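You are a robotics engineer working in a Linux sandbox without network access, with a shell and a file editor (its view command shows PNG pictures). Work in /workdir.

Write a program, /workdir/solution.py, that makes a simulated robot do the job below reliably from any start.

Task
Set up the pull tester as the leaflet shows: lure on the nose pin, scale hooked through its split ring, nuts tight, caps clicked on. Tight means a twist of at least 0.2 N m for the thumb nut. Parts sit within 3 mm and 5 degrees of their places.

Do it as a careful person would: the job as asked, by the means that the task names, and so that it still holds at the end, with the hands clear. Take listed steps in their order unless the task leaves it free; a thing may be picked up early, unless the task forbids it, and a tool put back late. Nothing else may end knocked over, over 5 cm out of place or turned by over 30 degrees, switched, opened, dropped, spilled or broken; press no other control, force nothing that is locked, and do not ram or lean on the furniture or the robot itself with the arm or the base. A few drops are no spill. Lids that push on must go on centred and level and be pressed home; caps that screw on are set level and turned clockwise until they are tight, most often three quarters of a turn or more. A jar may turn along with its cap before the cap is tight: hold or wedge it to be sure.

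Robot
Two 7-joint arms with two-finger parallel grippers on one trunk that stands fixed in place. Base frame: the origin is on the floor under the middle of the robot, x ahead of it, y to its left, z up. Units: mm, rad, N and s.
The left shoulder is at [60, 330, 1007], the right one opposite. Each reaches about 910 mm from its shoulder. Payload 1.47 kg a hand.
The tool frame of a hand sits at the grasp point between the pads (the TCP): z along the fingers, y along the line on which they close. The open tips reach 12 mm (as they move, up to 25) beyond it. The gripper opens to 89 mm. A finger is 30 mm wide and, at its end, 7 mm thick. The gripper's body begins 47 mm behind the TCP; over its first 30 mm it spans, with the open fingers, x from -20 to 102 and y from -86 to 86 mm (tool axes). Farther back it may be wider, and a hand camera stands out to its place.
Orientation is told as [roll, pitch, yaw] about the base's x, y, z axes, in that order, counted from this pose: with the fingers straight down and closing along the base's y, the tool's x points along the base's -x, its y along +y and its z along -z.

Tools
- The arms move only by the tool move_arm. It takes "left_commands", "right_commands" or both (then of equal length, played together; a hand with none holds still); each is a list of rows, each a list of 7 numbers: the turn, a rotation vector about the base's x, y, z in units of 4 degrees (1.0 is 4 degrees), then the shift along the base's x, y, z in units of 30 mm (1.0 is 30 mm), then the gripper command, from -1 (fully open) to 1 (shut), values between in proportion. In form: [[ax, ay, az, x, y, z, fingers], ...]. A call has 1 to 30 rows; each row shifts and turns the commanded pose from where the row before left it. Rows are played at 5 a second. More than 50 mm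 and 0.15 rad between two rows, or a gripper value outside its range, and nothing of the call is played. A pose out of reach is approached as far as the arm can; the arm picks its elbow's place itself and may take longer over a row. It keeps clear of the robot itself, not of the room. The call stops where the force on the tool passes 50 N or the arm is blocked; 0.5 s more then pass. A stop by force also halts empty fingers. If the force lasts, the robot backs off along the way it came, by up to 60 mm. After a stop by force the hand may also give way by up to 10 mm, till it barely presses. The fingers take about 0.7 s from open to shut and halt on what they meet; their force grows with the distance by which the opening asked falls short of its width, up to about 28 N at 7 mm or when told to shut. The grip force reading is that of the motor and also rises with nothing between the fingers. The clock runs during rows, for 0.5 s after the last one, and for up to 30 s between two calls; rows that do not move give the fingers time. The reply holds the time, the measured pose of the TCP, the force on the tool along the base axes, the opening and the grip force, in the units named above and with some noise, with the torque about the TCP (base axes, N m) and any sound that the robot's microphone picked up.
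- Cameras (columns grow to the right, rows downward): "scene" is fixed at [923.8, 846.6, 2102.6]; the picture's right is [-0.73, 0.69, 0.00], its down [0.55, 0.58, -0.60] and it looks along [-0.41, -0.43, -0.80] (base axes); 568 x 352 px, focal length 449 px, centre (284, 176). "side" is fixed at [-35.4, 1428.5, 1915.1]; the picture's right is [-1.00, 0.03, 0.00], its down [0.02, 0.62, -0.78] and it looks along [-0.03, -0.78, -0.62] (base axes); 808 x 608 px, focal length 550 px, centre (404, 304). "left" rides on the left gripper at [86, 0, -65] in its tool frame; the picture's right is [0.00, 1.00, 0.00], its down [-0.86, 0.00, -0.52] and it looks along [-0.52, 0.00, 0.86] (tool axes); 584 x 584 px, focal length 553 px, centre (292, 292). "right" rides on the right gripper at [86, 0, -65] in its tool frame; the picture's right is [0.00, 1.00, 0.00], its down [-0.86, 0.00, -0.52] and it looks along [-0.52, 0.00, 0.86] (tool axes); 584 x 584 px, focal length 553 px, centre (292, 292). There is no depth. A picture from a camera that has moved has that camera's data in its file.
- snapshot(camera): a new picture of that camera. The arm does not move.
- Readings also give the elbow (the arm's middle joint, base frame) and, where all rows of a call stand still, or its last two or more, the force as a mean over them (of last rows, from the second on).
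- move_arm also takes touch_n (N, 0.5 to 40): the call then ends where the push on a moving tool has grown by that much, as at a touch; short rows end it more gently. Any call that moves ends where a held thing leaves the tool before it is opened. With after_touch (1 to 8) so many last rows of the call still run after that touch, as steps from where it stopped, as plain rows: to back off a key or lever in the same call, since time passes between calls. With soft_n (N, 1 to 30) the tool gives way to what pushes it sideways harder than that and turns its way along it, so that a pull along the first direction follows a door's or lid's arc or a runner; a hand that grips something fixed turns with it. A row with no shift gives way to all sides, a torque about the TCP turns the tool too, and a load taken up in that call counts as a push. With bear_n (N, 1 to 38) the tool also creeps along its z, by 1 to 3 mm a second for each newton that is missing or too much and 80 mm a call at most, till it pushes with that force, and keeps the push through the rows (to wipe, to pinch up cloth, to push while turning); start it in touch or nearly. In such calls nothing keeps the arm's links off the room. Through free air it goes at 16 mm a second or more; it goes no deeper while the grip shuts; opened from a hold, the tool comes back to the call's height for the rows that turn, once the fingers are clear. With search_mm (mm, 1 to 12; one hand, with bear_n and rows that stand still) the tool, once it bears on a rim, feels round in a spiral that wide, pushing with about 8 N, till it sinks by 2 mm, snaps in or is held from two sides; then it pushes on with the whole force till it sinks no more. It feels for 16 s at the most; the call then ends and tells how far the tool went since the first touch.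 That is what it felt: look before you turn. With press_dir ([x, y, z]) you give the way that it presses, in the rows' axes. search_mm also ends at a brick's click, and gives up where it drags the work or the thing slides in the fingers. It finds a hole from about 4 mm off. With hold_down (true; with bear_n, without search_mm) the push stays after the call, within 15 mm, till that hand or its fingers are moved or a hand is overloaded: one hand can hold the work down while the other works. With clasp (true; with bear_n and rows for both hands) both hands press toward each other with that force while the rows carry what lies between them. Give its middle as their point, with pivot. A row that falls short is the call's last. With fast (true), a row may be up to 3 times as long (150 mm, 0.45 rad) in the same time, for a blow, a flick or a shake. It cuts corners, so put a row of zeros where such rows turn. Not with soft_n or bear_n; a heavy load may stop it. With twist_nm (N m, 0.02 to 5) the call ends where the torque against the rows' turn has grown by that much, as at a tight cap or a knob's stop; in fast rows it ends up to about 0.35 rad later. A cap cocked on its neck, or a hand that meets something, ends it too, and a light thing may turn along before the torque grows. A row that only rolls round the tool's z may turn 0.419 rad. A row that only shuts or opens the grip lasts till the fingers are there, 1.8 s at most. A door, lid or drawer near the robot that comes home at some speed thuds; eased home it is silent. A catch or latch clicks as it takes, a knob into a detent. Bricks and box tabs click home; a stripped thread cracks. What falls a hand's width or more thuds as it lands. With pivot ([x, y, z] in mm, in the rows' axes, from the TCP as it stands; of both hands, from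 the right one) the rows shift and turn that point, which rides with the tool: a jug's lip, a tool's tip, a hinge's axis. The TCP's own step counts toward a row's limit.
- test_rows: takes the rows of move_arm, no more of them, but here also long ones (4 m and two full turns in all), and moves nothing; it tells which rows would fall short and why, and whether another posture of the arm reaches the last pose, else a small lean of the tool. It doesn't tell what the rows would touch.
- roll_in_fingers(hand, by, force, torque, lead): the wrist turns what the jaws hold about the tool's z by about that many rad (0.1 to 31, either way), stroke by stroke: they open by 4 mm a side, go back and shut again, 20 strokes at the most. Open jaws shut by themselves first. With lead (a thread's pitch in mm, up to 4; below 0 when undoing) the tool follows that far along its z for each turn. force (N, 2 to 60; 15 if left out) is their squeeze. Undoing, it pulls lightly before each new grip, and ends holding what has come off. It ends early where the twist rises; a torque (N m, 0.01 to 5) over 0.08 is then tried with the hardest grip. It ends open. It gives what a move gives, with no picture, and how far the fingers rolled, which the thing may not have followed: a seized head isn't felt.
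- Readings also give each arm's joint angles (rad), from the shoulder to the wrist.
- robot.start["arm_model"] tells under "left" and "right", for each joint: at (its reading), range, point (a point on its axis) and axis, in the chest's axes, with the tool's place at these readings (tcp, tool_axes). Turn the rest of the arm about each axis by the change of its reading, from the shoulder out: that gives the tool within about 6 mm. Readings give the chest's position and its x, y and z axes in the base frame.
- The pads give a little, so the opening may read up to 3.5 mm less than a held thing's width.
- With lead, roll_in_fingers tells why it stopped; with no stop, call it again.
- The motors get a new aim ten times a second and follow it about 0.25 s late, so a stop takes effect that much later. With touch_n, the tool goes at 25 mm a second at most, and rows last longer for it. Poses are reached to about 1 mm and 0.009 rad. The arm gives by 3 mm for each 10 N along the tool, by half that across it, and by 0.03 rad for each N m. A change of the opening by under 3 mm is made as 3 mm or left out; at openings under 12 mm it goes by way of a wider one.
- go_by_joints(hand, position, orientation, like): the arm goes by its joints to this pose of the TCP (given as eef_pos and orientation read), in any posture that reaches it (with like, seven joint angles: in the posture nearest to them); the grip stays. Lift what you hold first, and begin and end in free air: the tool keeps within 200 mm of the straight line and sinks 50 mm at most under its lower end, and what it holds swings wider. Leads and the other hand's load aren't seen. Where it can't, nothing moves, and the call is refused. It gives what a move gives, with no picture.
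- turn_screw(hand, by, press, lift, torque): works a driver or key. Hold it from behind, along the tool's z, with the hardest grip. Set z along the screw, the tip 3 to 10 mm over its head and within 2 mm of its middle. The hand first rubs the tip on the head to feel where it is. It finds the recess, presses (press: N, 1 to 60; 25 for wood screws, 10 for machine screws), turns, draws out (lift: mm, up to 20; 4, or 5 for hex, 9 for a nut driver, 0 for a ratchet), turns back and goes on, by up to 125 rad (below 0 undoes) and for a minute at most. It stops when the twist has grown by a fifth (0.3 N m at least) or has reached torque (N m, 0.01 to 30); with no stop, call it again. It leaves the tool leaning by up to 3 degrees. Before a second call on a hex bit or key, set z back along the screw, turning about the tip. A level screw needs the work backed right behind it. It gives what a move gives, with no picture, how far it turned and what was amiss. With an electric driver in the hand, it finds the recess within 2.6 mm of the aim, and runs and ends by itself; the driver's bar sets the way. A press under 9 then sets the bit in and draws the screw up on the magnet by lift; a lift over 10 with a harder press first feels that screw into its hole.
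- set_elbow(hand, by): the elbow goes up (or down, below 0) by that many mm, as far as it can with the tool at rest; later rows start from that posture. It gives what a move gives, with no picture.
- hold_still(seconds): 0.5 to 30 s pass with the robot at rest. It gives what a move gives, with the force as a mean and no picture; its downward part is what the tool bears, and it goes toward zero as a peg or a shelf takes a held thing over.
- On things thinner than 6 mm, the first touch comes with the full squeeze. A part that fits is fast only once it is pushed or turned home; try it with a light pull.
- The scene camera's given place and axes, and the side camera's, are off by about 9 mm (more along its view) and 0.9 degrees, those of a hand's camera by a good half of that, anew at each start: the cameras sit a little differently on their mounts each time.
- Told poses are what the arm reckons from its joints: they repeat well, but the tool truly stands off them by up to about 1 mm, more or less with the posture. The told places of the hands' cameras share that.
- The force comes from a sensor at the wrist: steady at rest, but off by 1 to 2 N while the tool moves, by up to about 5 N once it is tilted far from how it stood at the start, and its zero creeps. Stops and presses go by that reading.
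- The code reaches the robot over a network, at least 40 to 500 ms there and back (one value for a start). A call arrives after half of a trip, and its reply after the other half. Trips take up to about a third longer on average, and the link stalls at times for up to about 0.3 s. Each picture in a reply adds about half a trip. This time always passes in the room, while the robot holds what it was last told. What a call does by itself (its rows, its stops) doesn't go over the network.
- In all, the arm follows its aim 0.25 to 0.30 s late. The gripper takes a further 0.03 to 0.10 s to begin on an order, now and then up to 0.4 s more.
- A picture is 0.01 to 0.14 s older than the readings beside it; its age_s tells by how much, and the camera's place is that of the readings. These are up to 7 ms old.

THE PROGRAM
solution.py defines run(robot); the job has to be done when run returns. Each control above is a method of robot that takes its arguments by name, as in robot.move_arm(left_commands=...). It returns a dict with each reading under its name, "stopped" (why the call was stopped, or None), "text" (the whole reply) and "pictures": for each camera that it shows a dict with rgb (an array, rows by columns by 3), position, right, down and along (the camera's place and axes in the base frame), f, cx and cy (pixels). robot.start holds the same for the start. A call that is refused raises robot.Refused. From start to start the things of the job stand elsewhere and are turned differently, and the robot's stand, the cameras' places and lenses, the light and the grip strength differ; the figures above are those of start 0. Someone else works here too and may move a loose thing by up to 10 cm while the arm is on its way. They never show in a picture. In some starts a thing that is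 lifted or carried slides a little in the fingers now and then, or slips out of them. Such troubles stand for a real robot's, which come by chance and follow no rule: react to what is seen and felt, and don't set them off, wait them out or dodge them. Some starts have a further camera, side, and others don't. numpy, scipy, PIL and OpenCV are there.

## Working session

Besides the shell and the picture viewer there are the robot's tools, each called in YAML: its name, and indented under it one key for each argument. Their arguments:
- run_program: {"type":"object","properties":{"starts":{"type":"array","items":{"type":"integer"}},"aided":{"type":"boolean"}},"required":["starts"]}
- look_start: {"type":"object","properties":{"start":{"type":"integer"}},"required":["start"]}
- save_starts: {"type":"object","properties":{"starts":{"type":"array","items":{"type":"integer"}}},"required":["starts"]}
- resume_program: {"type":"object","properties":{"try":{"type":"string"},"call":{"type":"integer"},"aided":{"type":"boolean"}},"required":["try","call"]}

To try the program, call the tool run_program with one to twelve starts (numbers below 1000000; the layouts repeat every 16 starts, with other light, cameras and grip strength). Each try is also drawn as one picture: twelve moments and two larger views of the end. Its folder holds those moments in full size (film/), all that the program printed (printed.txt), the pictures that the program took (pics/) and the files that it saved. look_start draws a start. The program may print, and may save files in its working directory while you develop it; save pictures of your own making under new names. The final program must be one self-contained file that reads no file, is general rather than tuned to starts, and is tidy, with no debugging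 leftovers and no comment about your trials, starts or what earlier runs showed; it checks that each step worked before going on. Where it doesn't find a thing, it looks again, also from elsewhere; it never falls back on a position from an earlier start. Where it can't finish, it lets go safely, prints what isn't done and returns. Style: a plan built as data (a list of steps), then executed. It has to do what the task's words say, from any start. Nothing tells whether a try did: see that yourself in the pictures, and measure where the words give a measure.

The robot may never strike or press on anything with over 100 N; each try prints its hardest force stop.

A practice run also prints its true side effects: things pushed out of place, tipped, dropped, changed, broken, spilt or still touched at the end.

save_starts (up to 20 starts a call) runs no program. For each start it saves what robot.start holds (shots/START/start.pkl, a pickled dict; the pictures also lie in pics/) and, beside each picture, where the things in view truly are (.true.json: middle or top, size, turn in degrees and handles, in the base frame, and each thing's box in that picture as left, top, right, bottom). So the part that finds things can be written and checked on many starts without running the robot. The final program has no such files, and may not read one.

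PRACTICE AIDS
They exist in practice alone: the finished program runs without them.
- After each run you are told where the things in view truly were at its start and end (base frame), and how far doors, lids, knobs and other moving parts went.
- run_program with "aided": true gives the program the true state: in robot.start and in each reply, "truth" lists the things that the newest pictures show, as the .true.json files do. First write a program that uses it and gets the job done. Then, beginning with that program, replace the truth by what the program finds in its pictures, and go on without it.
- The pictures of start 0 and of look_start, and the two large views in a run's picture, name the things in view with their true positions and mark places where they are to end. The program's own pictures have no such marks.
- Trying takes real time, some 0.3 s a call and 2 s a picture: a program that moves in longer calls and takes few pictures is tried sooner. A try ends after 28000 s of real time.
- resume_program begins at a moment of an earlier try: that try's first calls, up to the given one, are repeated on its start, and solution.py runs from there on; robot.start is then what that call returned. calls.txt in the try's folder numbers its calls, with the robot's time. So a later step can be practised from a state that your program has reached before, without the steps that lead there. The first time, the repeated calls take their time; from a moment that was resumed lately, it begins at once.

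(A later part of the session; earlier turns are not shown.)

```bash
cd /workdir && wc -l src/* dev/*.py && cat src/a_geom* src/b_parts*
```

```text
   269 src/a_geom.py
    62 src/b2_hand.py
   177 src/b_parts.py
   164 src/c_vision.py
   360 src/d_search.py
   163 src/e_arm.py
   171 src/f_plan.py
   379 src/g_job.py
    94 dev/base.py
     3 dev/build.py
     4 dev/ed.py
   114 dev/fit0.py
    26 dev/g1.py
     7 dev/g2.py
    50 dev/g3.py
    17 dev/g4.py
    14 dev/g5.py
     6 dev/g6.py
    23 dev/g7.py
    16 dev/gr.py
    94 dev/hooks.py
    13 dev/k0.py
    15 dev/meas.py
    14 dev/mk.py
    14 dev/mont.py
    30 dev/off.py
    36 dev/p1.py
    93 dev/p2.py
  1745 dev/sol.py
     9 dev/t1.py
    13 dev/t2.py
    27 dev/t3.py
    39 dev/t4.py
    15 dev/t5.py
    34 dev/t6.py
    19 dev/t7.py
    26 dev/t8.py
     3 dev/v1.py
    10 dev/v2.py
  4368 total
import collections
import functools
import itertools
import math
import operator

import cv2
import numpy as np
from scipy.spatial import ConvexHull
from scipy.spatial.transform import Rotation

# ---------------------------------------------------------------------------
# Poses: 4 x 4 matrices, mm and rad
# ---------------------------------------------------------------------------

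EX, EY, EZ = np.eye(3)
PI = math.pi


def dot(a, b):
    return np.einsum('...i,...i', a, b)


def norm(v):
    return np.sqrt(dot(v, v))


def unit(v):
    return v / np.maximum(norm(v), 1e-12)[..., None]


def rot(vector):
    vector = np.array(vector, float)
    return Rotation.from_rotvec(vector.reshape(-1, 3)).as_matrix().reshape(vector.shape + (3,))


def rotvec(R):
    return Rotation.from_matrix(R).as_rotvec()


def pose(p=(0, 0, 0), R=np.eye(3)):
    p, R = np.asarray(p, float), np.asarray(R, float)
    T = np.zeros(np.broadcast_shapes(p.shape[:-1], R.shape[:-2]) + (4, 4))
    T[..., :3, :3], T[..., :3, 3], T[..., 3, 3] = R, p, 1
    return T


def inv(T):
    Rt = np.swapaxes(T[..., :3, :3], -1, -2)
    return pose(-(Rt @ T[..., :3, 3:])[..., 0], Rt)


def apply(T, points):
    points = np.asarray(points, float)
    if points.ndim == 1:
        return T[..., :3, :3] @ points + T[..., :3, 3]
    return points @ np.swapaxes(T[..., :3, :3], -1, -2) + T[..., None, :3, 3]


def shifted(T, d):
    return pose(d) @ T


def turned(T, vector, about):
    """T turned by a rotation vector about a point, both in the base frame."""
    R = rot(vector)
    return pose(about - (R @ np.asarray(about, float)[..., None])[..., 0], R) @ T


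def stepped(T, step):
    """T moved by six numbers in its own axes: a shift, then a rotation vector."""
    step = np.asarray(step, float)
    return T @ pose(step[..., :3], rot(step[..., 3:]))


def offset(A, B):
    """The six numbers with which stepped() takes A to B."""
    D = inv(A) @ B
    return np.concatenate([D[..., :3, 3], rotvec(D[..., :3, :3])], -1)


def swing(a, b):
    """The shortest rotation vector that takes direction a to direction b."""
    axis = np.cross(a, b)
    if norm(axis) < 1e-9:
        axis = np.cross(a, EX if abs(a[0]) < 0.9 else EY)
    return unit(axis) * math.acos(np.clip(unit(a) @ unit(b), -1, 1))


def thinned(points, cell):
    """One of the points for each cube of that size."""
    return points[np.unique(np.floor(points / cell), axis=0, return_index=True)[1]]


def wrap(angle):
    return (angle + PI) % (2 * PI) - PI


# ---------------------------------------------------------------------------
# Shapes: convex solids, with the edges and the surface that a camera sees
# ---------------------------------------------------------------------------

class Shape:
    """A rigid body, built up by box(), lathe(), wire() and hole()."""

    def __init__(self, step=2.0):
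        self.step = step
        self.solids = []      # corners, planes
        self.creases = []     # point, tangent, both faces' normals, weight
        self.rounds = []      # centre, two half axes, axis, taper, weight
        self.patches = []     # (point, normal, area), colour
        self.holes = []

    def spread(self, length, least=1, step=None):
        n = max(least, int(length / (step or self.step) + 0.61))
        return (np.arange(n) + 0.5) / n

    def solid(self, corners):
        planes = ConvexHull(corners).equations
        planes = planes[np.unique(planes.round(3) + 0.0, axis=0, return_index=True)[1]]
        self.solids.append((np.array(corners, float), planes))

    def box(self, xs, ys, zs, colour, weight=1.0, bevel=0.0):
        low, high = np.sort(np.array([xs, ys, zs], float), axis=1).T
        size, mid, axes = high - low, (high + low) / 2, np.eye(3)
        self.solid(list(itertools.product(*zip(low, high))))
        for i in range(3):
            j, k = (i + 1) % 3, (i + 2) % 3
            for a, b in itertools.product((-1, 1), repeat=2):
                line = mid + axes[j] * a * (size[j] / 2 - bevel) + axes[k] * b * (size[k] / 2 - bevel)
                for t in self.spread(size[i] - 2 - 2 * bevel) - 0.5:
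                    p = line + axes[i] * t * (size[i] - 2 - 2 * bevel)
                    if bevel:
                        self.rounds.append([*p, *axes[j] * bevel, *axes[k] * bevel, *axes[i], 0, weight])
                    else:
                        self.creases.append([*p, *axes[i], *axes[j] * a, *axes[k] * b, weight])
            us, vs = (self.spread(size[m], 1, 2 * self.step) - 0.5 for m in (j, k))
            for a, u, v in itertools.product((-1, 1), us, vs):
                p = mid + size * (axes[i] * a / 2 + axes[j] * u + axes[k] * v)
                self.patches.append(([*p, *axes[i] * a, size[j] * size[k] / len(us) / len(vs)], colour))
        return self

    def lathe(self, centre, profile, colour, axes=np.eye(3), weight=1.0, rims=(0, -1)):
        """A convex body of revolution; profile lists (height, radius) upward along axes[2]."""
        profile, centre = np.array(profile, float), np.array(centre, float)
        u, v, w = np.array(axes, float)
        sides = np.arange(12) * PI / 6
        self.solid([centre + w * h + r * (u * math.cos(a) + v * math.sin(a))
                    for h, r in profile for a in sides])
        closed = np.vstack([[profile[0, 0], 0], profile, [profile[-1, 0], 0]])
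        slopes = np.diff(closed, axis=0)

        def normal(i, a):
            return unit(slopes[i, 0] * (u / (u @ u) * math.cos(a) + v / (v @ v) * math.sin(a))
                        - slopes[i, 1] * w)

        for i, (dh, dr) in enumerate(slopes):
            length = math.hypot(dh, dr)
            if dh > abs(dr) / 2:
                for h, r in closed[i] + self.spread(length)[:, None] * slopes[i]:
                    self.rounds.append([*centre + w * h, *u * r, *v * r, *w, dr / dh / r, weight])
            ts = self.spread(length, 1, 1.5 * self.step)
            for h, r in closed[i] + ts[:, None] * slopes[i]:
                turns = 2 * PI * self.spread(2 * PI * r, 4, 2 * self.step)
                for a in turns:
                    p = centre + w * h + r * (u * math.cos(a) + v * math.sin(a))
                    area = length / len(ts) * PI * r * (norm(u) + norm(v)) / len(turns)
                    self.patches.append(([*p, *normal(i, a), area], colour))
        for i in np.array(rims, int) % len(profile):
            h, r = profile[i]
            for a in 2 * PI * self.spread(2 * PI * r, 10):
                p = centre + w * h + r * (u * math.cos(a) + v * math.sin(a))
                self.creases.append([*p, *unit(v * math.cos(a) - u * math.sin(a)),
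                                     *normal(i, a), *normal(i + 1, a), weight])
        return self

    def tent(self, depth, width, height, colour):
        """A folded sheet standing along y; only the foot of its -x face is drawn in detail."""
        self.solid([(x, y, z) for y in (-width, width) for x, z in ((-depth, 0), (0, height), (depth, 0))])
        up = unit([depth, 0, height])
        out, foot, slope = np.cross(up, EY), -depth * EX, math.hypot(depth, height)
        for y in (2 * self.spread(2 * width) - 1) * width:
            self.creases.append([*foot + y * EY + 2 * up, *EY, *out, *out, 1])
        for s in self.spread(slope) * slope:
            self.creases += [[*foot + y * EY + s * up, *up, *out, *out, 1] for y in (-width, width)]
            for y in (2 * self.spread(2 * width) - 1) * width:
                self.patches.append(([*foot + y * EY + s * up, *out, self.step ** 2], colour))
        return self

    def paint(self, where, colour):
        self.patches = [(patch, colour if where(patch) else old) for patch, old in self.patches]

    def wire(self, points, radius, weight=1.0):
        points = np.array(points, float)
            R = rot(swing(EZ, b - a)).T
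            for t in self.spread(norm(b - a)):
                self.rounds.append([*a + t * (b - a), *R[0] * radius, *R[1] * radius, *R[2], 0, weight])
        return self

    def ring(self, centre, radius, thickness, weight=1.0):
        turns = np.linspace(0, 2 * PI, 25)
        return self.wire([np.add(centre, radius * np.array([math.cos(a), math.sin(a), 0]))
                          for a in turns], thickness / 2, weight)

    def hole(self, centre, radius, up=1, weight=1.5):
        self.holes.append((np.array(centre, float), radius))
        for a in 2 * PI * self.spread(2 * PI * radius, 14):
            out = np.array([math.cos(a), math.sin(a), 0])
            self.creases.append([*centre + radius * out, *np.cross(EZ, out), *EZ * up, *EZ * up, weight])
        return self

    def depth(self, points):
        """Each point's distance from each solid, below zero inside it."""
        return np.maximum.reduceat(points @ self.planes[:, :3].T + self.planes[:, 3], self.firsts, axis=-1)

    def done(self):
        """Drops what lies buried between the solids, and packs the rest into arrays."""
        self.planes = np.vstack([planes for _, planes in self.solids])
        self.firsts = np.cumsum([0] + [len(planes) for _, planes in self.solids[:-1]])

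        def buried(points):
            return self.depth(points).min(-1) < 0

        creases = np.array(self.creases).reshape(-1, 13)
        p, one, two = creases[:, :3], creases[:, 6:9] * 0.1, creases[:, 9:12] * 0.1
        a, b, outside = buried(p + one - two), buried(p - one + two), buried(p + one + two)
        creases[outside, 12] *= 0.1
        self.creases = creases[(norm(one - two) == 0) | ~((a & b) | ((a | b) & ~outside))]
        self.rounds = np.array(self.rounds).reshape(-1, 14)
        self.to_round = np.linalg.inv(self.rounds[:, 3:12].reshape(-1, 3, 3))
        patches = np.array([patch for patch, _ in self.patches])
        colours = np.array([colour for _, colour in self.patches], object)
        for centre, radius in self.holes:
            colours[norm(patches[:, :3] - centre) < radius * 0.8] = 'any'
        free = ~buried(patches[:, :3] + 0.6 * patches[:, 3:6])
        self.patches, self.colours = patches[free], colours[free]
        self.points = np.vstack([corners for corners, _ in self.solids] + [self.rounds[:, :3]])
        self.hull = self.points[ConvexHull(self.points).vertices]
        self.radius = norm(self.hull).max()
        self.cloud = np.vstack([self.points, self.creases[:, :3], self.patches[:, :3]])
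        self.skin = np.vstack([thinned(self.hull, 5), thinned(self.cloud, 14)])
        return self

    def hides(self, eye, points):
        """Which points the shape hides from the eye, all in its own frame."""
        height = points @ self.planes[:, :3].T + self.planes[:, 3] + 0.15
        rate = unit(eye - points) @ self.planes[:, :3].T
        cross = -height / np.where(np.abs(rate) < 1e-9, 1e-9, rate)
        enter = np.maximum.reduceat(np.where(rate < -1e-9, cross, 0.5), self.firsts, axis=1)
        leave = np.minimum.reduceat(np.where(rate < -1e-9, 1e9, cross), self.firsts, axis=1)
        return ((leave > np.maximum(enter, 0.5)) & (enter < norm(eye - points)[:, None])).any(1)

    def edges(self, eye):
        """Points, tangents and weights of the edges that may show; eye in the shape's frame."""
        c, r = self.creases, self.rounds
        rays = unit(eye - c[:, :3])
        facing = np.stack([(c[:, 6:9] * rays).sum(1), (c[:, 9:12] * rays).sum(1)])
        shown = facing.max(0) > 0.08
        points, tangents, weights = [c[:, :3]], [c[:, 3:6]], [c[:, 12] * shown]
        local = np.einsum('ni,nij->nj', eye - r[:, :3], self.to_round)
        cosine = (1 + r[:, 12] * local[:, 2]) / np.hypot(local[:, 0], local[:, 1])
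        for side in (-1, 1):
            a = np.arctan2(local[:, 1], local[:, 0]) + side * np.arccos(np.clip(cosine, -1, 1))
            out = r[:, 3:6] * np.cos(a)[:, None] + r[:, 6:9] * np.sin(a)[:, None]
            points.append(r[:, :3] + out)
            tangents.append(unit(r[:, 9:12] + r[:, 12:13] * out))
            weights.append(r[:, 13] * (np.abs(cosine) < 0.97))
        return np.vstack(points), np.vstack(tangents), np.concatenate(weights)


# ---------------------------------------------------------------------------
# The things of the job. Each part is drawn the way round it sits on the bed.
# ---------------------------------------------------------------------------

SIDES = (-1, 1)
BOARD_THICKNESS, BED_THICKNESS = 10.0, 14.0
BED_ON_BOARD = (60, 23, BED_THICKNESS)
STUD_X, STUD_Y, STUD_TOP = 32, 107, 50
SOCKET_X, SOCKET_YS = -36, (59, -15)
PIVOT = (30, -130, 0)
PEG_X = -30


def board_shape():
    s = Shape(4).box((-120, 120), (-350, 350), (-BOARD_THICKNESS, 0), 'grey', 0.15)
    for y in (-225.2, -295.2):
        s.box((65.5, 104.5), (y - 5.8, y + 5.8), (0, 11), 'wood', 0.15)
    for i in SIDES:
        s.box((-75 + 3.3 * i, -75 + 10.5 * i), (-150, -100), (0, 11.5), 'wood', 0.15)
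    return s.done()


def bed_shape():
    s = Shape().box((-50, 50), (-180, 180), (-BED_THICKNESS, 0), 'blue', 0.2, bevel=1.5)
    for i in SIDES:
        s.lathe((STUD_X * i, STUD_Y, 0), [(0, 2.7), (28, 2.7)], 'steel', rims=())
        s.lathe((STUD_X * i, STUD_Y, 0), [(28, 2.9), (STUD_TOP - 1, 2.9), (STUD_TOP, 2.1)], 'steel', rims=(-1,))
        for y in SOCKET_YS:
            s.box((SOCKET_X - 12, SOCKET_X + 12), (y + 9.3 * i, y + 12 * i), (0, 12.6), 'steel')
            s.box((SOCKET_X + 9.3 * i, SOCKET_X + 12 * i), (y - 9.3, y + 9.3), (0, 12.6), 'steel')
    for y in (-10, -94):
        s.box((-20.1, 20.1), (y - 7, y + 7), (0, 18.2), 'white')
        for i in SIDES:
            s.box((16 * i, 20.1 * i), (y - 7, y + 7), (18.2, 24.5), 'white')
    s.lathe((0, 162.5, 0), [(0, 4.7), (16, 4.7)], 'steel').lathe((0, 162.5, 0), [(16, 1.2), (28.5, 1.2)], 'steel')
    s.lathe(PIVOT, [(0, 3.85), (21.3, 3.85)], 'steel').lathe((-37.7, -116.2, 0), [(0, 2.4), (10, 2.4)], 'steel')
    return s.done()


def leaflet_shape():
    return Shape(7).tent(96.5, 210, 265, 'paper').done()


def cradle_shape():
    s = Shape().box((-44, 44), (-28, 28), (0, 12), 'white')
    for i in SIDES:
        s.hole((STUD_X * i, 0, 12), 3.3).hole((STUD_X * i, 0, 0), 3.3, up=-1)
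        for j in SIDES:
            s.box((16 * i, 19 * i), (16 * j, 28 * j), (12, 17), 'white')
    return s.done()


def lure_shape():
    profile = [(-47, 2.6), (-38, 5.0), (-26, 7.6), (-12, 10.8), (2, 12.8), (16, 13.8), (26, 13.4), (36, 11.9),
               (44, 9.9), (50, 6.2), (53, 2.8), (54.5, 0.5)]
    s = Shape().lathe((0, 0, 0), profile, 'belly', axes=[0.66 * EZ, EX, EY], rims=())
    s.paint(lambda p: p[0] > -1, 'back')
    return s.ring((0, 58.5, 0), 4.15, 1.05).ring((0, -56.25, 0), 5.8, 1.2).done()


def bridge_shape():
    s = Shape().box((-43, 43), (-10.9, 10.9), (18.3, 26.2), 'orange')
    for i in SIDES:
        s.box((21.2 * i, 43 * i), (-10.9, 10.9), (0, 18.3), 'orange')
        s.hole((STUD_X * i, 0, 26.2), 3.4).hole((STUD_X * i, 0, 0), 3.4, up=-1)
    return s.done()


def nut_shape():
    s = Shape(1.5).lathe((0, 0, 0), [(0, 8), (3.8, 8)], 'brass', weight=0.5)
    s.lathe((0, 0, 0), [(3.8, 11.9), (4.8, 12.85), (13, 12.85), (14, 11.9)], 'brass')
    return s.hole((0, 0, 14), 3.4).hole((0, 0, 0), 3.4, up=-1).done()


def lever_shape():
    s = Shape().box((-84.8, 12), (-9.85, 9.85), (0, 11.8), 'steel')
    s.box((-124.7, -84.8), (-10.8, 10.8), (0, 15.3), 'red', bevel=2.5)
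    s.lathe((PEG_X, 0, 0), [(11.8, 7.45), (24, 7.45)], 'steel').lathe((PEG_X, 0, 0), [(24, 3.35), (42, 3.35)], 'steel')
    return s.hole((0, 0, 11.8), 4.47).done()


def cap_shape(colour):
    s = Shape(1.5).lathe((0, 0, 0), [(0, 9.5), (13.7, 9.5), (15.3, 5.2), (16, 1)], colour, rims=(0, 1))
    return s.hole((0, 0, 0), 4, up=-1).done()


def scale_shape():
    s = Shape().box((-14, 14), (-62, 62), (0, 16), 'brass')
    s.paint(lambda p: p[2] > 15.9, 'dial')
    s.ring((0, -80, 8), 8.45, 2.5).wire([(0, -62, 8), (0, -70.5, 8)], 1.25)
    return s.wire([(0, 62, 8.3), (0, 94, 8.3), (0, 97.4, 5), (0, 97.8, -4.4), (0, 97, -8.7)], 1, 1.5).done()


def post_shape():
    s = Shape(1.5).box((-7.9, 7.9), (-1.7, 7.9), (0, 60), 'black').box((-2.55, 2.55), (-7.9, -1.7), (0, 14), 'black')
    for i in SIDES:
        s.box((2.55 * i, 7.9 * i), (-7.9, -1.7), (0, 60), 'black')
    return s.done()


def guard_shape():
    return Shape().box((-1.85, 1.85), (-34.4, 34.4), (0, 62), 'amber').done()


class Kind:
    """What is known of a sort of part.

    rests: the directions that may point up where it lies;  spins: in how many turns about its z it is the same;
    twins: the turns about `middle` after which it looks nearly the same;
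    holds: closing axis, width, and middle and half size of the faces that the pads may take;
    rolls: (rest, lean) for a part that is let go leaning, and then tips the rest of the way."""

    def __init__(self, name, shape, middle, rests=(), holds=(), spins=1, twins=(), rolls=()):
        self.name, self.shape, self.middle = name, shape, np.array(middle, float)
        self.rests = [rot(swing(np.array(up, float), EZ)) for up in rests]
        self.spins = pose(R=rot(np.outer(np.arange(spins) * 2 * PI / spins, EZ)))
        self.twins = [turned(np.eye(4), turn, self.middle) for turn in twins]
        self.holds, self.rolls, self.round = holds, rolls, spins > 2
        ups = np.array(rests or [EZ], float)
        self.ups = np.vstack([ups @ spin[:3, :3] for spin in self.spins])

    def leaning(self, poses):
        """The angle by which the part is off lying flat."""
        return np.arccos(np.clip((poses[..., 2, :3] @ self.ups.T).max(-1), -1, 1))

    def levelled(self, T):
        up = self.ups[(self.ups @ T[2, :3]).argmax()]
        if self.round and up[2] == 0:
            up = unit(T[2, :3] * (1, 1, 0))
        return turned(T, swing(T[:3, :3] @ up, EZ), apply(T, self.middle))


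FLIPS = (PI * EX, PI * EY, PI * EZ)
ANY_WAY = (EZ, EX, -EZ)
QUARTERS = [rotvec(rot(i * PI / 2 * EZ) @ rot(j * PI * EX)) for j in range(2) for i in range(4)][1:]

BOARD = Kind('board', board_shape(), (0, 0, 0))
BED = Kind('bed', bed_shape(), (0, 0, 0))
LEAFLET = Kind('leaflet', leaflet_shape(), (-96, 0, 0))
CRADLE = Kind('cradle', cradle_shape(), (0, 0, 6), (EZ, -EZ, EX), [(EY, 56, (0, 0, 6), (15, 0, 6))],
              spins=2, twins=FLIPS[:1])
LURE = Kind('lure', lure_shape(), (0, 12, 0), (EZ, -EZ), [(EX, 27.6, (0, 13, 0), (0, 10, 3))], twins=FLIPS[1:2])
BRIDGE = Kind('bridge', bridge_shape(), (0, 0, 14), (EZ, EY, EX, -EZ),
              [(EY, 21.8, (0, 0, 22.2), (20, 0, 4))]
              + [(EY, 21.8, (32 * i, 0, 16), (11, 0, 10)) for i in SIDES]
              + [(EZ, 26.2, (32 * i, 0, 13.1), (11, 11, 0)) for i in SIDES], spins=2, twins=FLIPS[:1])
NUT = Kind('thumb nut', nut_shape(), (0, 0, 8.9), ANY_WAY, [(EY, 25.5, (0, 0, 8.9), (1.5, 0, 4.5))],
           spins=24, twins=FLIPS[:1])
LEVER = Kind('lever', lever_shape(), (-45, 0, 7), (EZ, EY, -EY),
             [(EY, 19.7, (x, 0, 6), (15, 0, 6)) for x in (-5, -22, -45)] + [(EY, 21.6, (-103, 0, 8), (15, 0, 5))]
             + [(EZ, 11.8, (-61, 0, 5.9), (15, 10, 0))], rolls=[(0, 0.7 * i * EX) for i in SIDES])
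PIVOT_CAP, PEG_CAP = (Kind(name, cap_shape(colour), (0, 0, 7.5), ANY_WAY, [(EY, 19, (0, 0, 7), (1, 0, 6.5))],
                           spins=24, twins=FLIPS[:1])
                      for name, colour in (('pivot cap', 'black'), ('peg cap', 'yellow')))
SCALE = Kind('scale', scale_shape(), (0, 0, 8), (EZ, EX, -EX, -EZ),
             [(EX, 28, (0, y, 8), (0, 15, 8)) for y in (-40, -12, 0, 12, 40)]
             + [(EZ, 16, (x, y, 8), (7, 15, 0)) for x in (-7, 7) for y in (-25, 0, 25)],
             twins=FLIPS, rolls=[(0, 0.7 * i * EY) for i in SIDES])
POST = Kind('post', post_shape(), (0, 0, 30), (EZ, EX, -EX, EY, -EY, -EZ),
            [(EX, 15.8, (0, 0, z), (0, 8, 10)) for z in (14, 34, 50)]
            + [(EY, 15.8, (0, 0, z), (8, 0, 10)) for z in (14, 34, 50)], twins=QUARTERS)
GUARD = Kind('guard', guard_shape(), (0, 0, 31), (EZ, EX),
             [(EX, 3.7, (0, 0, 50), (0, 15, 12)), (EY, 68.8, (0, 0, 54), (1.8, 0, 8))], spins=2)


class Thing:
    """A body in the room. `home` is its pose on the bed once it has been fitted there."""

    def __init__(self, kind, T):
        self.kind, self.shape, self.T = kind, kind.shape, T
        self.home, self.views = None, []

    @property
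    def middle(self):
        return apply(self.T, self.kind.middle)
```

```bash
cd /workdir && cat src/g_job*
```

```text
# ---------------------------------------------------------------------------
# The job
# ---------------------------------------------------------------------------

class Step:
    """One picture of the leaflet: a part, and its place in the bed's frame.

    entry: how high over its place the part can first touch what it goes onto;
    push: the force with which it is felt into its holes and pushed home (none for parts that are only laid in);
    mates: (earlier step, point) pairs, for a part that goes onto others, however those have come to sit;
    thread: how far it still has to be screwed down once it is on."""

    def __init__(self, name, kind, place, turn=0.0, entry=0.0, push=0, mates=(), thread=0.0):
        self.name, self.kind, self.place = name, kind, pose(place, rot(turn * EZ))
        self.entry, self.push, self.mates, self.thread = entry, push, mates, thread


PLAN = [
    Step('cradle', CRADLE, (0, STUD_Y, 0), entry=50, push=8),
    Step('lure', LURE, (0, 104, 21), entry=9),
    Step('bridge', BRIDGE, (0, STUD_Y, 12), entry=38, push=8),
    Step('far nut', NUT, (STUD_X, STUD_Y, 38), entry=12, push=8, thread=6.4),
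    Step('near nut', NUT, (-STUD_X, STUD_Y, 38), entry=12, push=8, thread=6.4),
    Step('lever', LEVER, PIVOT, turn=0.015, entry=21.5, push=8),
    Step('pivot cap', PIVOT_CAP, (*PIVOT[:2], 12), entry=10, push=28),
    Step('scale', SCALE, (0, -51, 18.2), entry=17),
    Step('peg cap', PEG_CAP, (0, -130.45, 31), entry=11, push=28, mates=[('lever', (PEG_X, 0, 0))]),
    Step('left post', POST, (SOCKET_X, SOCKET_YS[0] + 0.3, 0), entry=13, push=8),
    Step('right post', POST, (SOCKET_X, SOCKET_YS[1] - 0.3, 0), turn=PI, entry=13, push=8),
    Step('guard', GUARD, (SOCKET_X, 22, 14), entry=46, push=8,
         mates=[('left post', (0, -4, 0)), ('right post', (0, -4, 0))]),
]
STEPS = {step.name: step for step in PLAN}
SEARCH_ORDER = (CRADLE, SCALE, LEVER, BRIDGE, LURE, GUARD, POST, NUT, PEG_CAP, PIVOT_CAP)
TRIES = 12
TIGHT = 0.3         # N m
PITCH = 1.0         # mm


class Job:
    def __init__(self, robot):
        readings = dict(robot.start)
        self.arms = [Arm(robot, name, readings) for name in ('left', 'right')]
        self.room, self.parts, self.tight = None, {}, set()
        self.random = np.random.default_rng(0)

    # -- looking

    def ground(self, without=None):
        return Ground(self.room.table, self.room.without(without)) if self.room else Ground(TABLE_HEIGHT, [])

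    def use(self, arm):
        for other in self.arms:
            if other is not arm:
                other.park(self.ground())
        return arm

    def view_from(self, arm, T):
        if arm.opening < WIDEST:
            arm.fingers(WIDEST)
        self.use(arm).travel(T, self.ground())
        return arm.look()

    def sweep(self, shift):
        """Pictures of the whole table from above."""
        views = []
        for arm in self.arms:
            for x, y in ((620, 490), (700, 350), (620, 210), (700, 70)):
                eye = np.array([x, y * arm.side, TABLE_HEIGHT + 450]) + shift
                T = facing(eye, eye + (15, 0.1 * eye[1], -450), EX)
                if np.isfinite(arm.strain(T)):
                    views.append(self.view_from(arm, T))
        return views

    def close_views(self, target, distance, count, taken=(), arms=None, rolled=0.0, without=None):
        views = list(taken)
        for _ in range(count):
            choice = choose_view(arms or self.arms, target, distance, self.ground(), self.ground(without), views, rolled)
            views.append(self.view_from(*choice))
        return views

    def survey(self):
        """Finds board, bed and leaflet, learns how the hands' cameras sit, and finds the parts."""
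        views = []
        for shift in SWEEPS:
            views += self.sweep(shift)
            found = find_board(views)
            if found is not None:
                break
        else:
            raise Setback('the board is not to be seen')
        board, bed = Thing(BOARD, found), Thing(BED, found @ pose(BED_ON_BOARD))
        spreads = dict.fromkeys((board, bed), [3, 3, 3, 1e-4, 1e-4, 0.02])
        fit(views, spreads, [board, bed], ((20, 8), (14, 5)), cameras=True)
        for arm in self.arms:
            arm.lens.grey = board_grey([view for view in views if view.lens is arm.lens], board, bed)
        self.room = Room(board, bed)
        self.room.add_leaflet(views)
        close = []
        for arm in self.arms[::-1]:
            close += self.close_views(apply(bed.T, (0, 70 * arm.side, 5)), 245, 4, arms=[arm], rolled=3)
        fit(views + close, spreads, self.room.things, ((20, 6),) + ROUGH + FINE, cameras=True)
        self.room.level()
        for view in views:
            view.colours = None
        self.room.chart_table(views)
        self.gather(views)

    def missing(self):
        kinds = [step.kind for step in PLAN]
        for thing in self.room.things:
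            if thing.kind in kinds:
                kinds.remove(thing.kind)
        return sorted(kinds, key=SEARCH_ORDER.index)

    def gather(self, views, middle=WORKSPACE[0], half=WORKSPACE[1]):
        """Adds the missing parts that these views show."""
        for kind in self.missing():
            thing = Search(kind, views, self.room, self.room.things).find(middle, half)
            if thing:
                self.room.things.append(thing)

    def refit_bed(self, views):
        bed = self.room.bed
        if sum(view.inside(view.project(apply(bed.T, bed.shape.skin))).mean() for view in views) > 0.1 * len(views):
            fit(views, {bed: [0.8, 0.8, 0.1, 1e-4, 1e-4, 0.005]}, self.room.things, ROUGH + FINE)
            for thing in self.room.things:
                if thing.home is not None:
                    thing.T = bed.T @ thing.home

    def refit(self, thing, views, middle, half):
        """Brings a part's pose up to date, and tells whether the views show it."""
        search = Search(thing.kind, views, self.room, self.room.without(thing))
        found = search.find(middle, half, [thing.T] if search.weigh(thing.T)[2] > 0.3 else [])
        if found:
            thing.T, thing.views = found.T, views
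        return bool(found)

    def inspect(self, thing):
        """Looks closely at a part and at what lies round it; a part that is no longer there is forgotten."""
        middle, distance = thing.middle, max(205, 2.5 * norm(thing.shape.hull - thing.kind.middle).max())
        views = self.close_views(middle, distance, 2, without=thing)
        self.refit_bed(views)
        if not self.refit(thing, views, middle, (50, 50)):
            views = self.close_views(middle, 330, 1, views, without=thing)
            if not self.refit(thing, views, middle, (150, 150)):
                self.room.things.remove(thing)
            return False
        for other in self.room.loose():
            if other is not thing and norm(other.middle - middle) < 130 + other.shape.radius:
                odds, _, seen = Search(other.kind, views, self.room, self.room.without(other)).weigh(other.T)
                if seen > 0.7 and (odds < 0.3 or not other.views) and not self.refit(other, views, other.middle, (40, 40)):
                    self.room.things.remove(other)
        self.gather(views, middle, (170, 170))
        return norm(thing.middle - middle) < 45

    def locate(self, step):
        """The part for this step, seen closely just now."""
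        sweeps = list(SWEEPS)
        for _ in range(8):
            if self.parts.get(step.name) not in self.room.things:
                goal = apply(self.room.bed.T, step.place[:3, 3])
                self.parts[step.name] = min((thing for thing in self.room.loose() if thing.kind is step.kind),
                                            key=lambda thing: norm(thing.middle - goal), default=None)
            if self.parts[step.name]:
                if self.inspect(self.parts[step.name]):
                    return self.parts[step.name]
            elif sweeps:
                self.gather(self.sweep(sweeps.pop(0)))
        raise Setback(f'the {step.kind.name} is not to be found')

    def check_load(self, arm):
        """Sees where the bed is, and how the part sits in the fingers."""
        view, thing = arm.look(), arm.held
        thing.T = view.tool @ arm.grip
        thing.T = find_in_hand(view, thing, self.room.without(thing))
        self.refit_bed([view])
        arm.grip = inv(view.tool) @ thing.T
        thing.T = arm.T @ arm.grip

    # -- places

    def place(self, step, T=None):
        """Where the part is to end; of the turns about its axis that are all the same, the one nearest to T."""
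        goal = self.room.bed.T @ step.place
        if step.mates:
            meant = np.array([apply(self.room.bed.T @ STEPS[name].place, point) for name, point in step.mates])
            actual = np.array([apply(self.parts[name].T, point) for name, point in step.mates])
            if len(meant) > 1:
                goal = turned(goal, swing(meant[1] - meant[0], actual[1] - actual[0]) * EZ, goal[:3, 3])
            goal = shifted(goal, (actual - meant).mean(0) * (1, 1, 0))
        if T is not None:
            D = inv(goal) @ T
            turn, period = math.atan2(D[1, 0] - D[0, 1], D[0, 0] + D[1, 1]), 2 * PI / len(step.kind.spins)
            goal = goal @ pose(R=rot((turn if step.kind.round else round(turn / period) * period) * EZ))
        return goal

    def sits(self, thing, step, proud=0.0, slack=1.0):
        """Whether the part is in its place, or at most so many mm above it."""
        goal = self.place(step, thing.T)
        shift = thing.middle - apply(goal, thing.kind.middle)
        turn = offset(goal, thing.T)[3:] * ((1, 0.4, 1) if thing.kind is LURE else 1)
        return norm(shift[:2]) < 2.3 * slack and -2 < shift[2] < proud + 1.5 * slack and norm(turn) < 0.07 * slack

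    # -- handling

    def rise(self, arm):
        clear = shifted(arm.T, 25 * (EZ if arm.held else approach(arm.T)))
        arm.move((clear, STEADY), (arm.above(clear, self.room.table), QUICK / 2))

    def descend(self, arm, T, height):
        """Goes over a pose of the tool, and down to this height above it."""
        hover = arm.raised(T, height)
        self.use(arm).travel(arm.above(hover, self.room.table), self.ground(arm.held))
        arm.move((hover, QUICK), touch_n=6)

    def pick(self, thing, carry):
        arm, thing.T = carry.arm, carry.start
        relative = inv(carry.start) @ carry.tool
        tips = apply(carry.tool, hand_outline(carry.width, carry.width)[:16])[:, 2].min()
        self.descend(arm, shifted(carry.tool, 20 * approach(carry.tool)),
                     max(apply(thing.T, thing.shape.hull)[:, 2].max() - tips, 10))
        view = arm.look()
        if not confirm(thing, view, self.room):
            raise Setback(f'the {thing.kind.name} is no longer where it was')
        tool = thing.T @ relative
        arm.fingers(carry.width + 2 * SLACK)
        arm.follow([(shifted(tool, 20 * approach(tool)), STEADY), (shifted(tool, 4 * approach(tool)), STEADY),
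                    (tool, SLOW)], touch_n=5)
        if norm(arm.T[:3, 3] - tool[:3, 3]) > 2.5:
            raise Setback(f'the fingers did not get round the {thing.kind.name}')
        arm.fingers(0)
        if not -4 < arm.read('gripper_width') - carry.width < 2.5:
            arm.fingers(carry.width + 2 * SLACK)
            raise Setback(f'the fingers did not close on the {thing.kind.name}')
        slid = offset(np.eye(4), inv(arm.T) @ thing.T @ carry.grasp) * (1, 0, 1, 0, 1, 0)
        arm.held, arm.grip = thing, stepped(np.eye(4), slid) @ inv(carry.grasp)

    def let_go(self, arm, width):
        arm.held = None
        arm.fingers(width + 2 * SLACK)

    def set_down(self, arm, T):
        self.descend(arm, T @ inv(arm.grip), 20)
        self.check_load(arm)
        tool = T @ inv(arm.grip)
        arm.follow([(shifted(tool, 15 * EZ), STEADY), (shifted(tool, 4 * EZ), STEADY), (shifted(tool, -3 * EZ), SLOW)],
                   touch_n=3)

    def seat(self, arm, step, end):
        thing = arm.held
        self.descend(arm, end @ inv(arm.grip), step.entry + 8)
        for _ in range(4):
            self.check_load(arm)
            tool = self.place(step, thing.T) @ inv(arm.grip)
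            far_off = norm(arm.T[:2, 3] - tool[:2, 3]) > 4
            arm.move((shifted(tool, (step.entry + 5) * EZ), STEADY), touch_n=6)
            if far_off:
                continue
            heights = [(step.entry + 1.5, 2), (step.entry - 3, SLOW), (min(step.thread + 3, step.entry - 3), STEADY),
                       (step.thread - 1.5, SLOW)]
            arm.follow([(shifted(tool, height * EZ), pace) for height, pace in heights], touch_n=4)
            if step.push > 8 or (step.push and arm.T[2, 3] > tool[2, 3] + step.thread + 1):
                arm.stay(3, bear_n=step.push, search_mm=4, press_dir=[0, 0, -1])
            arm.stay()
            self.check_load(arm)
            if self.sits(thing, step, step.thread, 1.4):
                return
            arm.move((shifted(arm.T, (tool[2, 3] + step.entry + 8 - arm.T[2, 3]) * EZ), STEADY))
        raise Setback(f'the {step.name} does not go into its place')

    def bring(self, thing, step, doubt):
        """Carries the part to its place, or to the next stopover on the way there."""
        grasps = Grasps(step.kind)
        goal = Station(self.arms, step.kind, self.place(step), self.ground(thing), step.entry + 8)
        leverage = norm(grasps.spot[:, :2]) / 12 * bool(step.push)
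        doubts = doubt * self.random.random((len(self.arms), len(grasps.T)))
        carry = plan_carry(self.arms, thing, goal, self.room, leverage, doubts)
        arm = carry.arm
        try:
            self.pick(thing, carry)
            self.rise(arm)
            if carry.last:
                self.seat(arm, step, carry.end)
            else:
                self.set_down(arm, carry.end)
        except Setback:
            if arm.held:
                self.rise(arm)
                self.set_down(arm, carry.start)
            raise
        finally:
            self.let_go(arm, carry.width)
            self.rise(arm)

    def screw(self, nut, step):
        """Turns the nut down in strokes with a light grip, then tightens it with a firm one."""
        place = self.place(step)
        arm, grasp, first, last = plan_strokes(self.arms, place, self.ground(nut))
        width = NUT.holds[0][1]

        def arc(start, end, pace):
            angles = np.linspace(start, end, 2 + int(abs(end - start) / 0.135))[1:]
            return [(place @ pose(-(angle - first) / 2 / PI * -PITCH * EZ, rot(angle * EZ)) @ grasp, pace) for angle in angles]

        def twist():
            arm.stay(3)
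            return (arm.read('ft_torque') + np.cross(arm.T[:3, 3] - place[:3, 3], arm.read('contact_force')) / 1000)[2]

        def angle():
            D = inv(place) @ arm.T @ inv(grasp)
            return (first + last) / 2 + wrap(math.atan2(D[1, 0], D[0, 0]) - (first + last) / 2)

        start = place @ pose(R=rot(first * EZ)) @ grasp
        self.descend(arm, start, 35)
        try:
            arm.fingers(width + 2 * SLACK)
            arm.move((start, STEADY), touch_n=6)
            for _ in range(math.ceil((step.thread / PITCH + 3) * 2 * PI / (first - last))):
                arm.fingers(width - 5)
                resisted = arm.follow(arc(first, last, QUICK), twist_nm=0.12)
                twist()
                arm.fingers(width + 2 * SLACK)
                arm.move(*arc(angle(), first, QUICK))
                if resisted:
                    idle = twist()
                    arm.fingers(0)
                    for _ in range(20):
                        arm.play([(np.array([0, 0, -0.01]), np.zeros(3))])
                        if twist() - idle > TIGHT:
                            self.tight.add(step.name)
                            return
                    arm.fingers(width + 2 * SLACK)
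                    arm.move(*arc(angle(), first, QUICK))
            raise Setback(f'the {step.name} does not get tight')
        finally:
            self.let_go(arm, width)
            self.rise(arm)

    def carry_out(self, step):
        """Works at a step till a close look shows that it is done."""
        setbacks = []
        for _ in range(TRIES):
            try:
                thing = self.locate(step)
                if not self.sits(thing, step, step.thread + 1.5 * bool(step.thread)):
                    self.tight.discard(step.name)
                    self.bring(thing, step, min(len(setbacks), 3))
                elif step.thread and not (step.name in self.tight and self.sits(thing, step)):
                    self.screw(thing, step)
                else:
                    thing.home = inv(self.room.bed.T) @ thing.T
                    return
            except Setback as setback:
                print(f'{step.name}: {setback}')
                setbacks.append(setback)
        raise Setback(f'the {step.name} could not be fitted')

    def finish(self):
        for arm in self.arms:
            arm.park(self.ground())


SWEEPS = [np.array(shift, float) for shift in ((0, 0, 0), (-50, 70, -30), (30, -70, -60))]


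def run(robot):
    job, left = Job(robot), list(PLAN)
    try:
        job.survey()
        while left:
            job.carry_out(left[0])
            left.pop(0)
    except Setback as setback:
        print(f'Stopped: {setback}.')
    job.finish()
    print('Not done: ' + ', '.join(step.name for step in left) if left else 'The pull tester is set up.')
```

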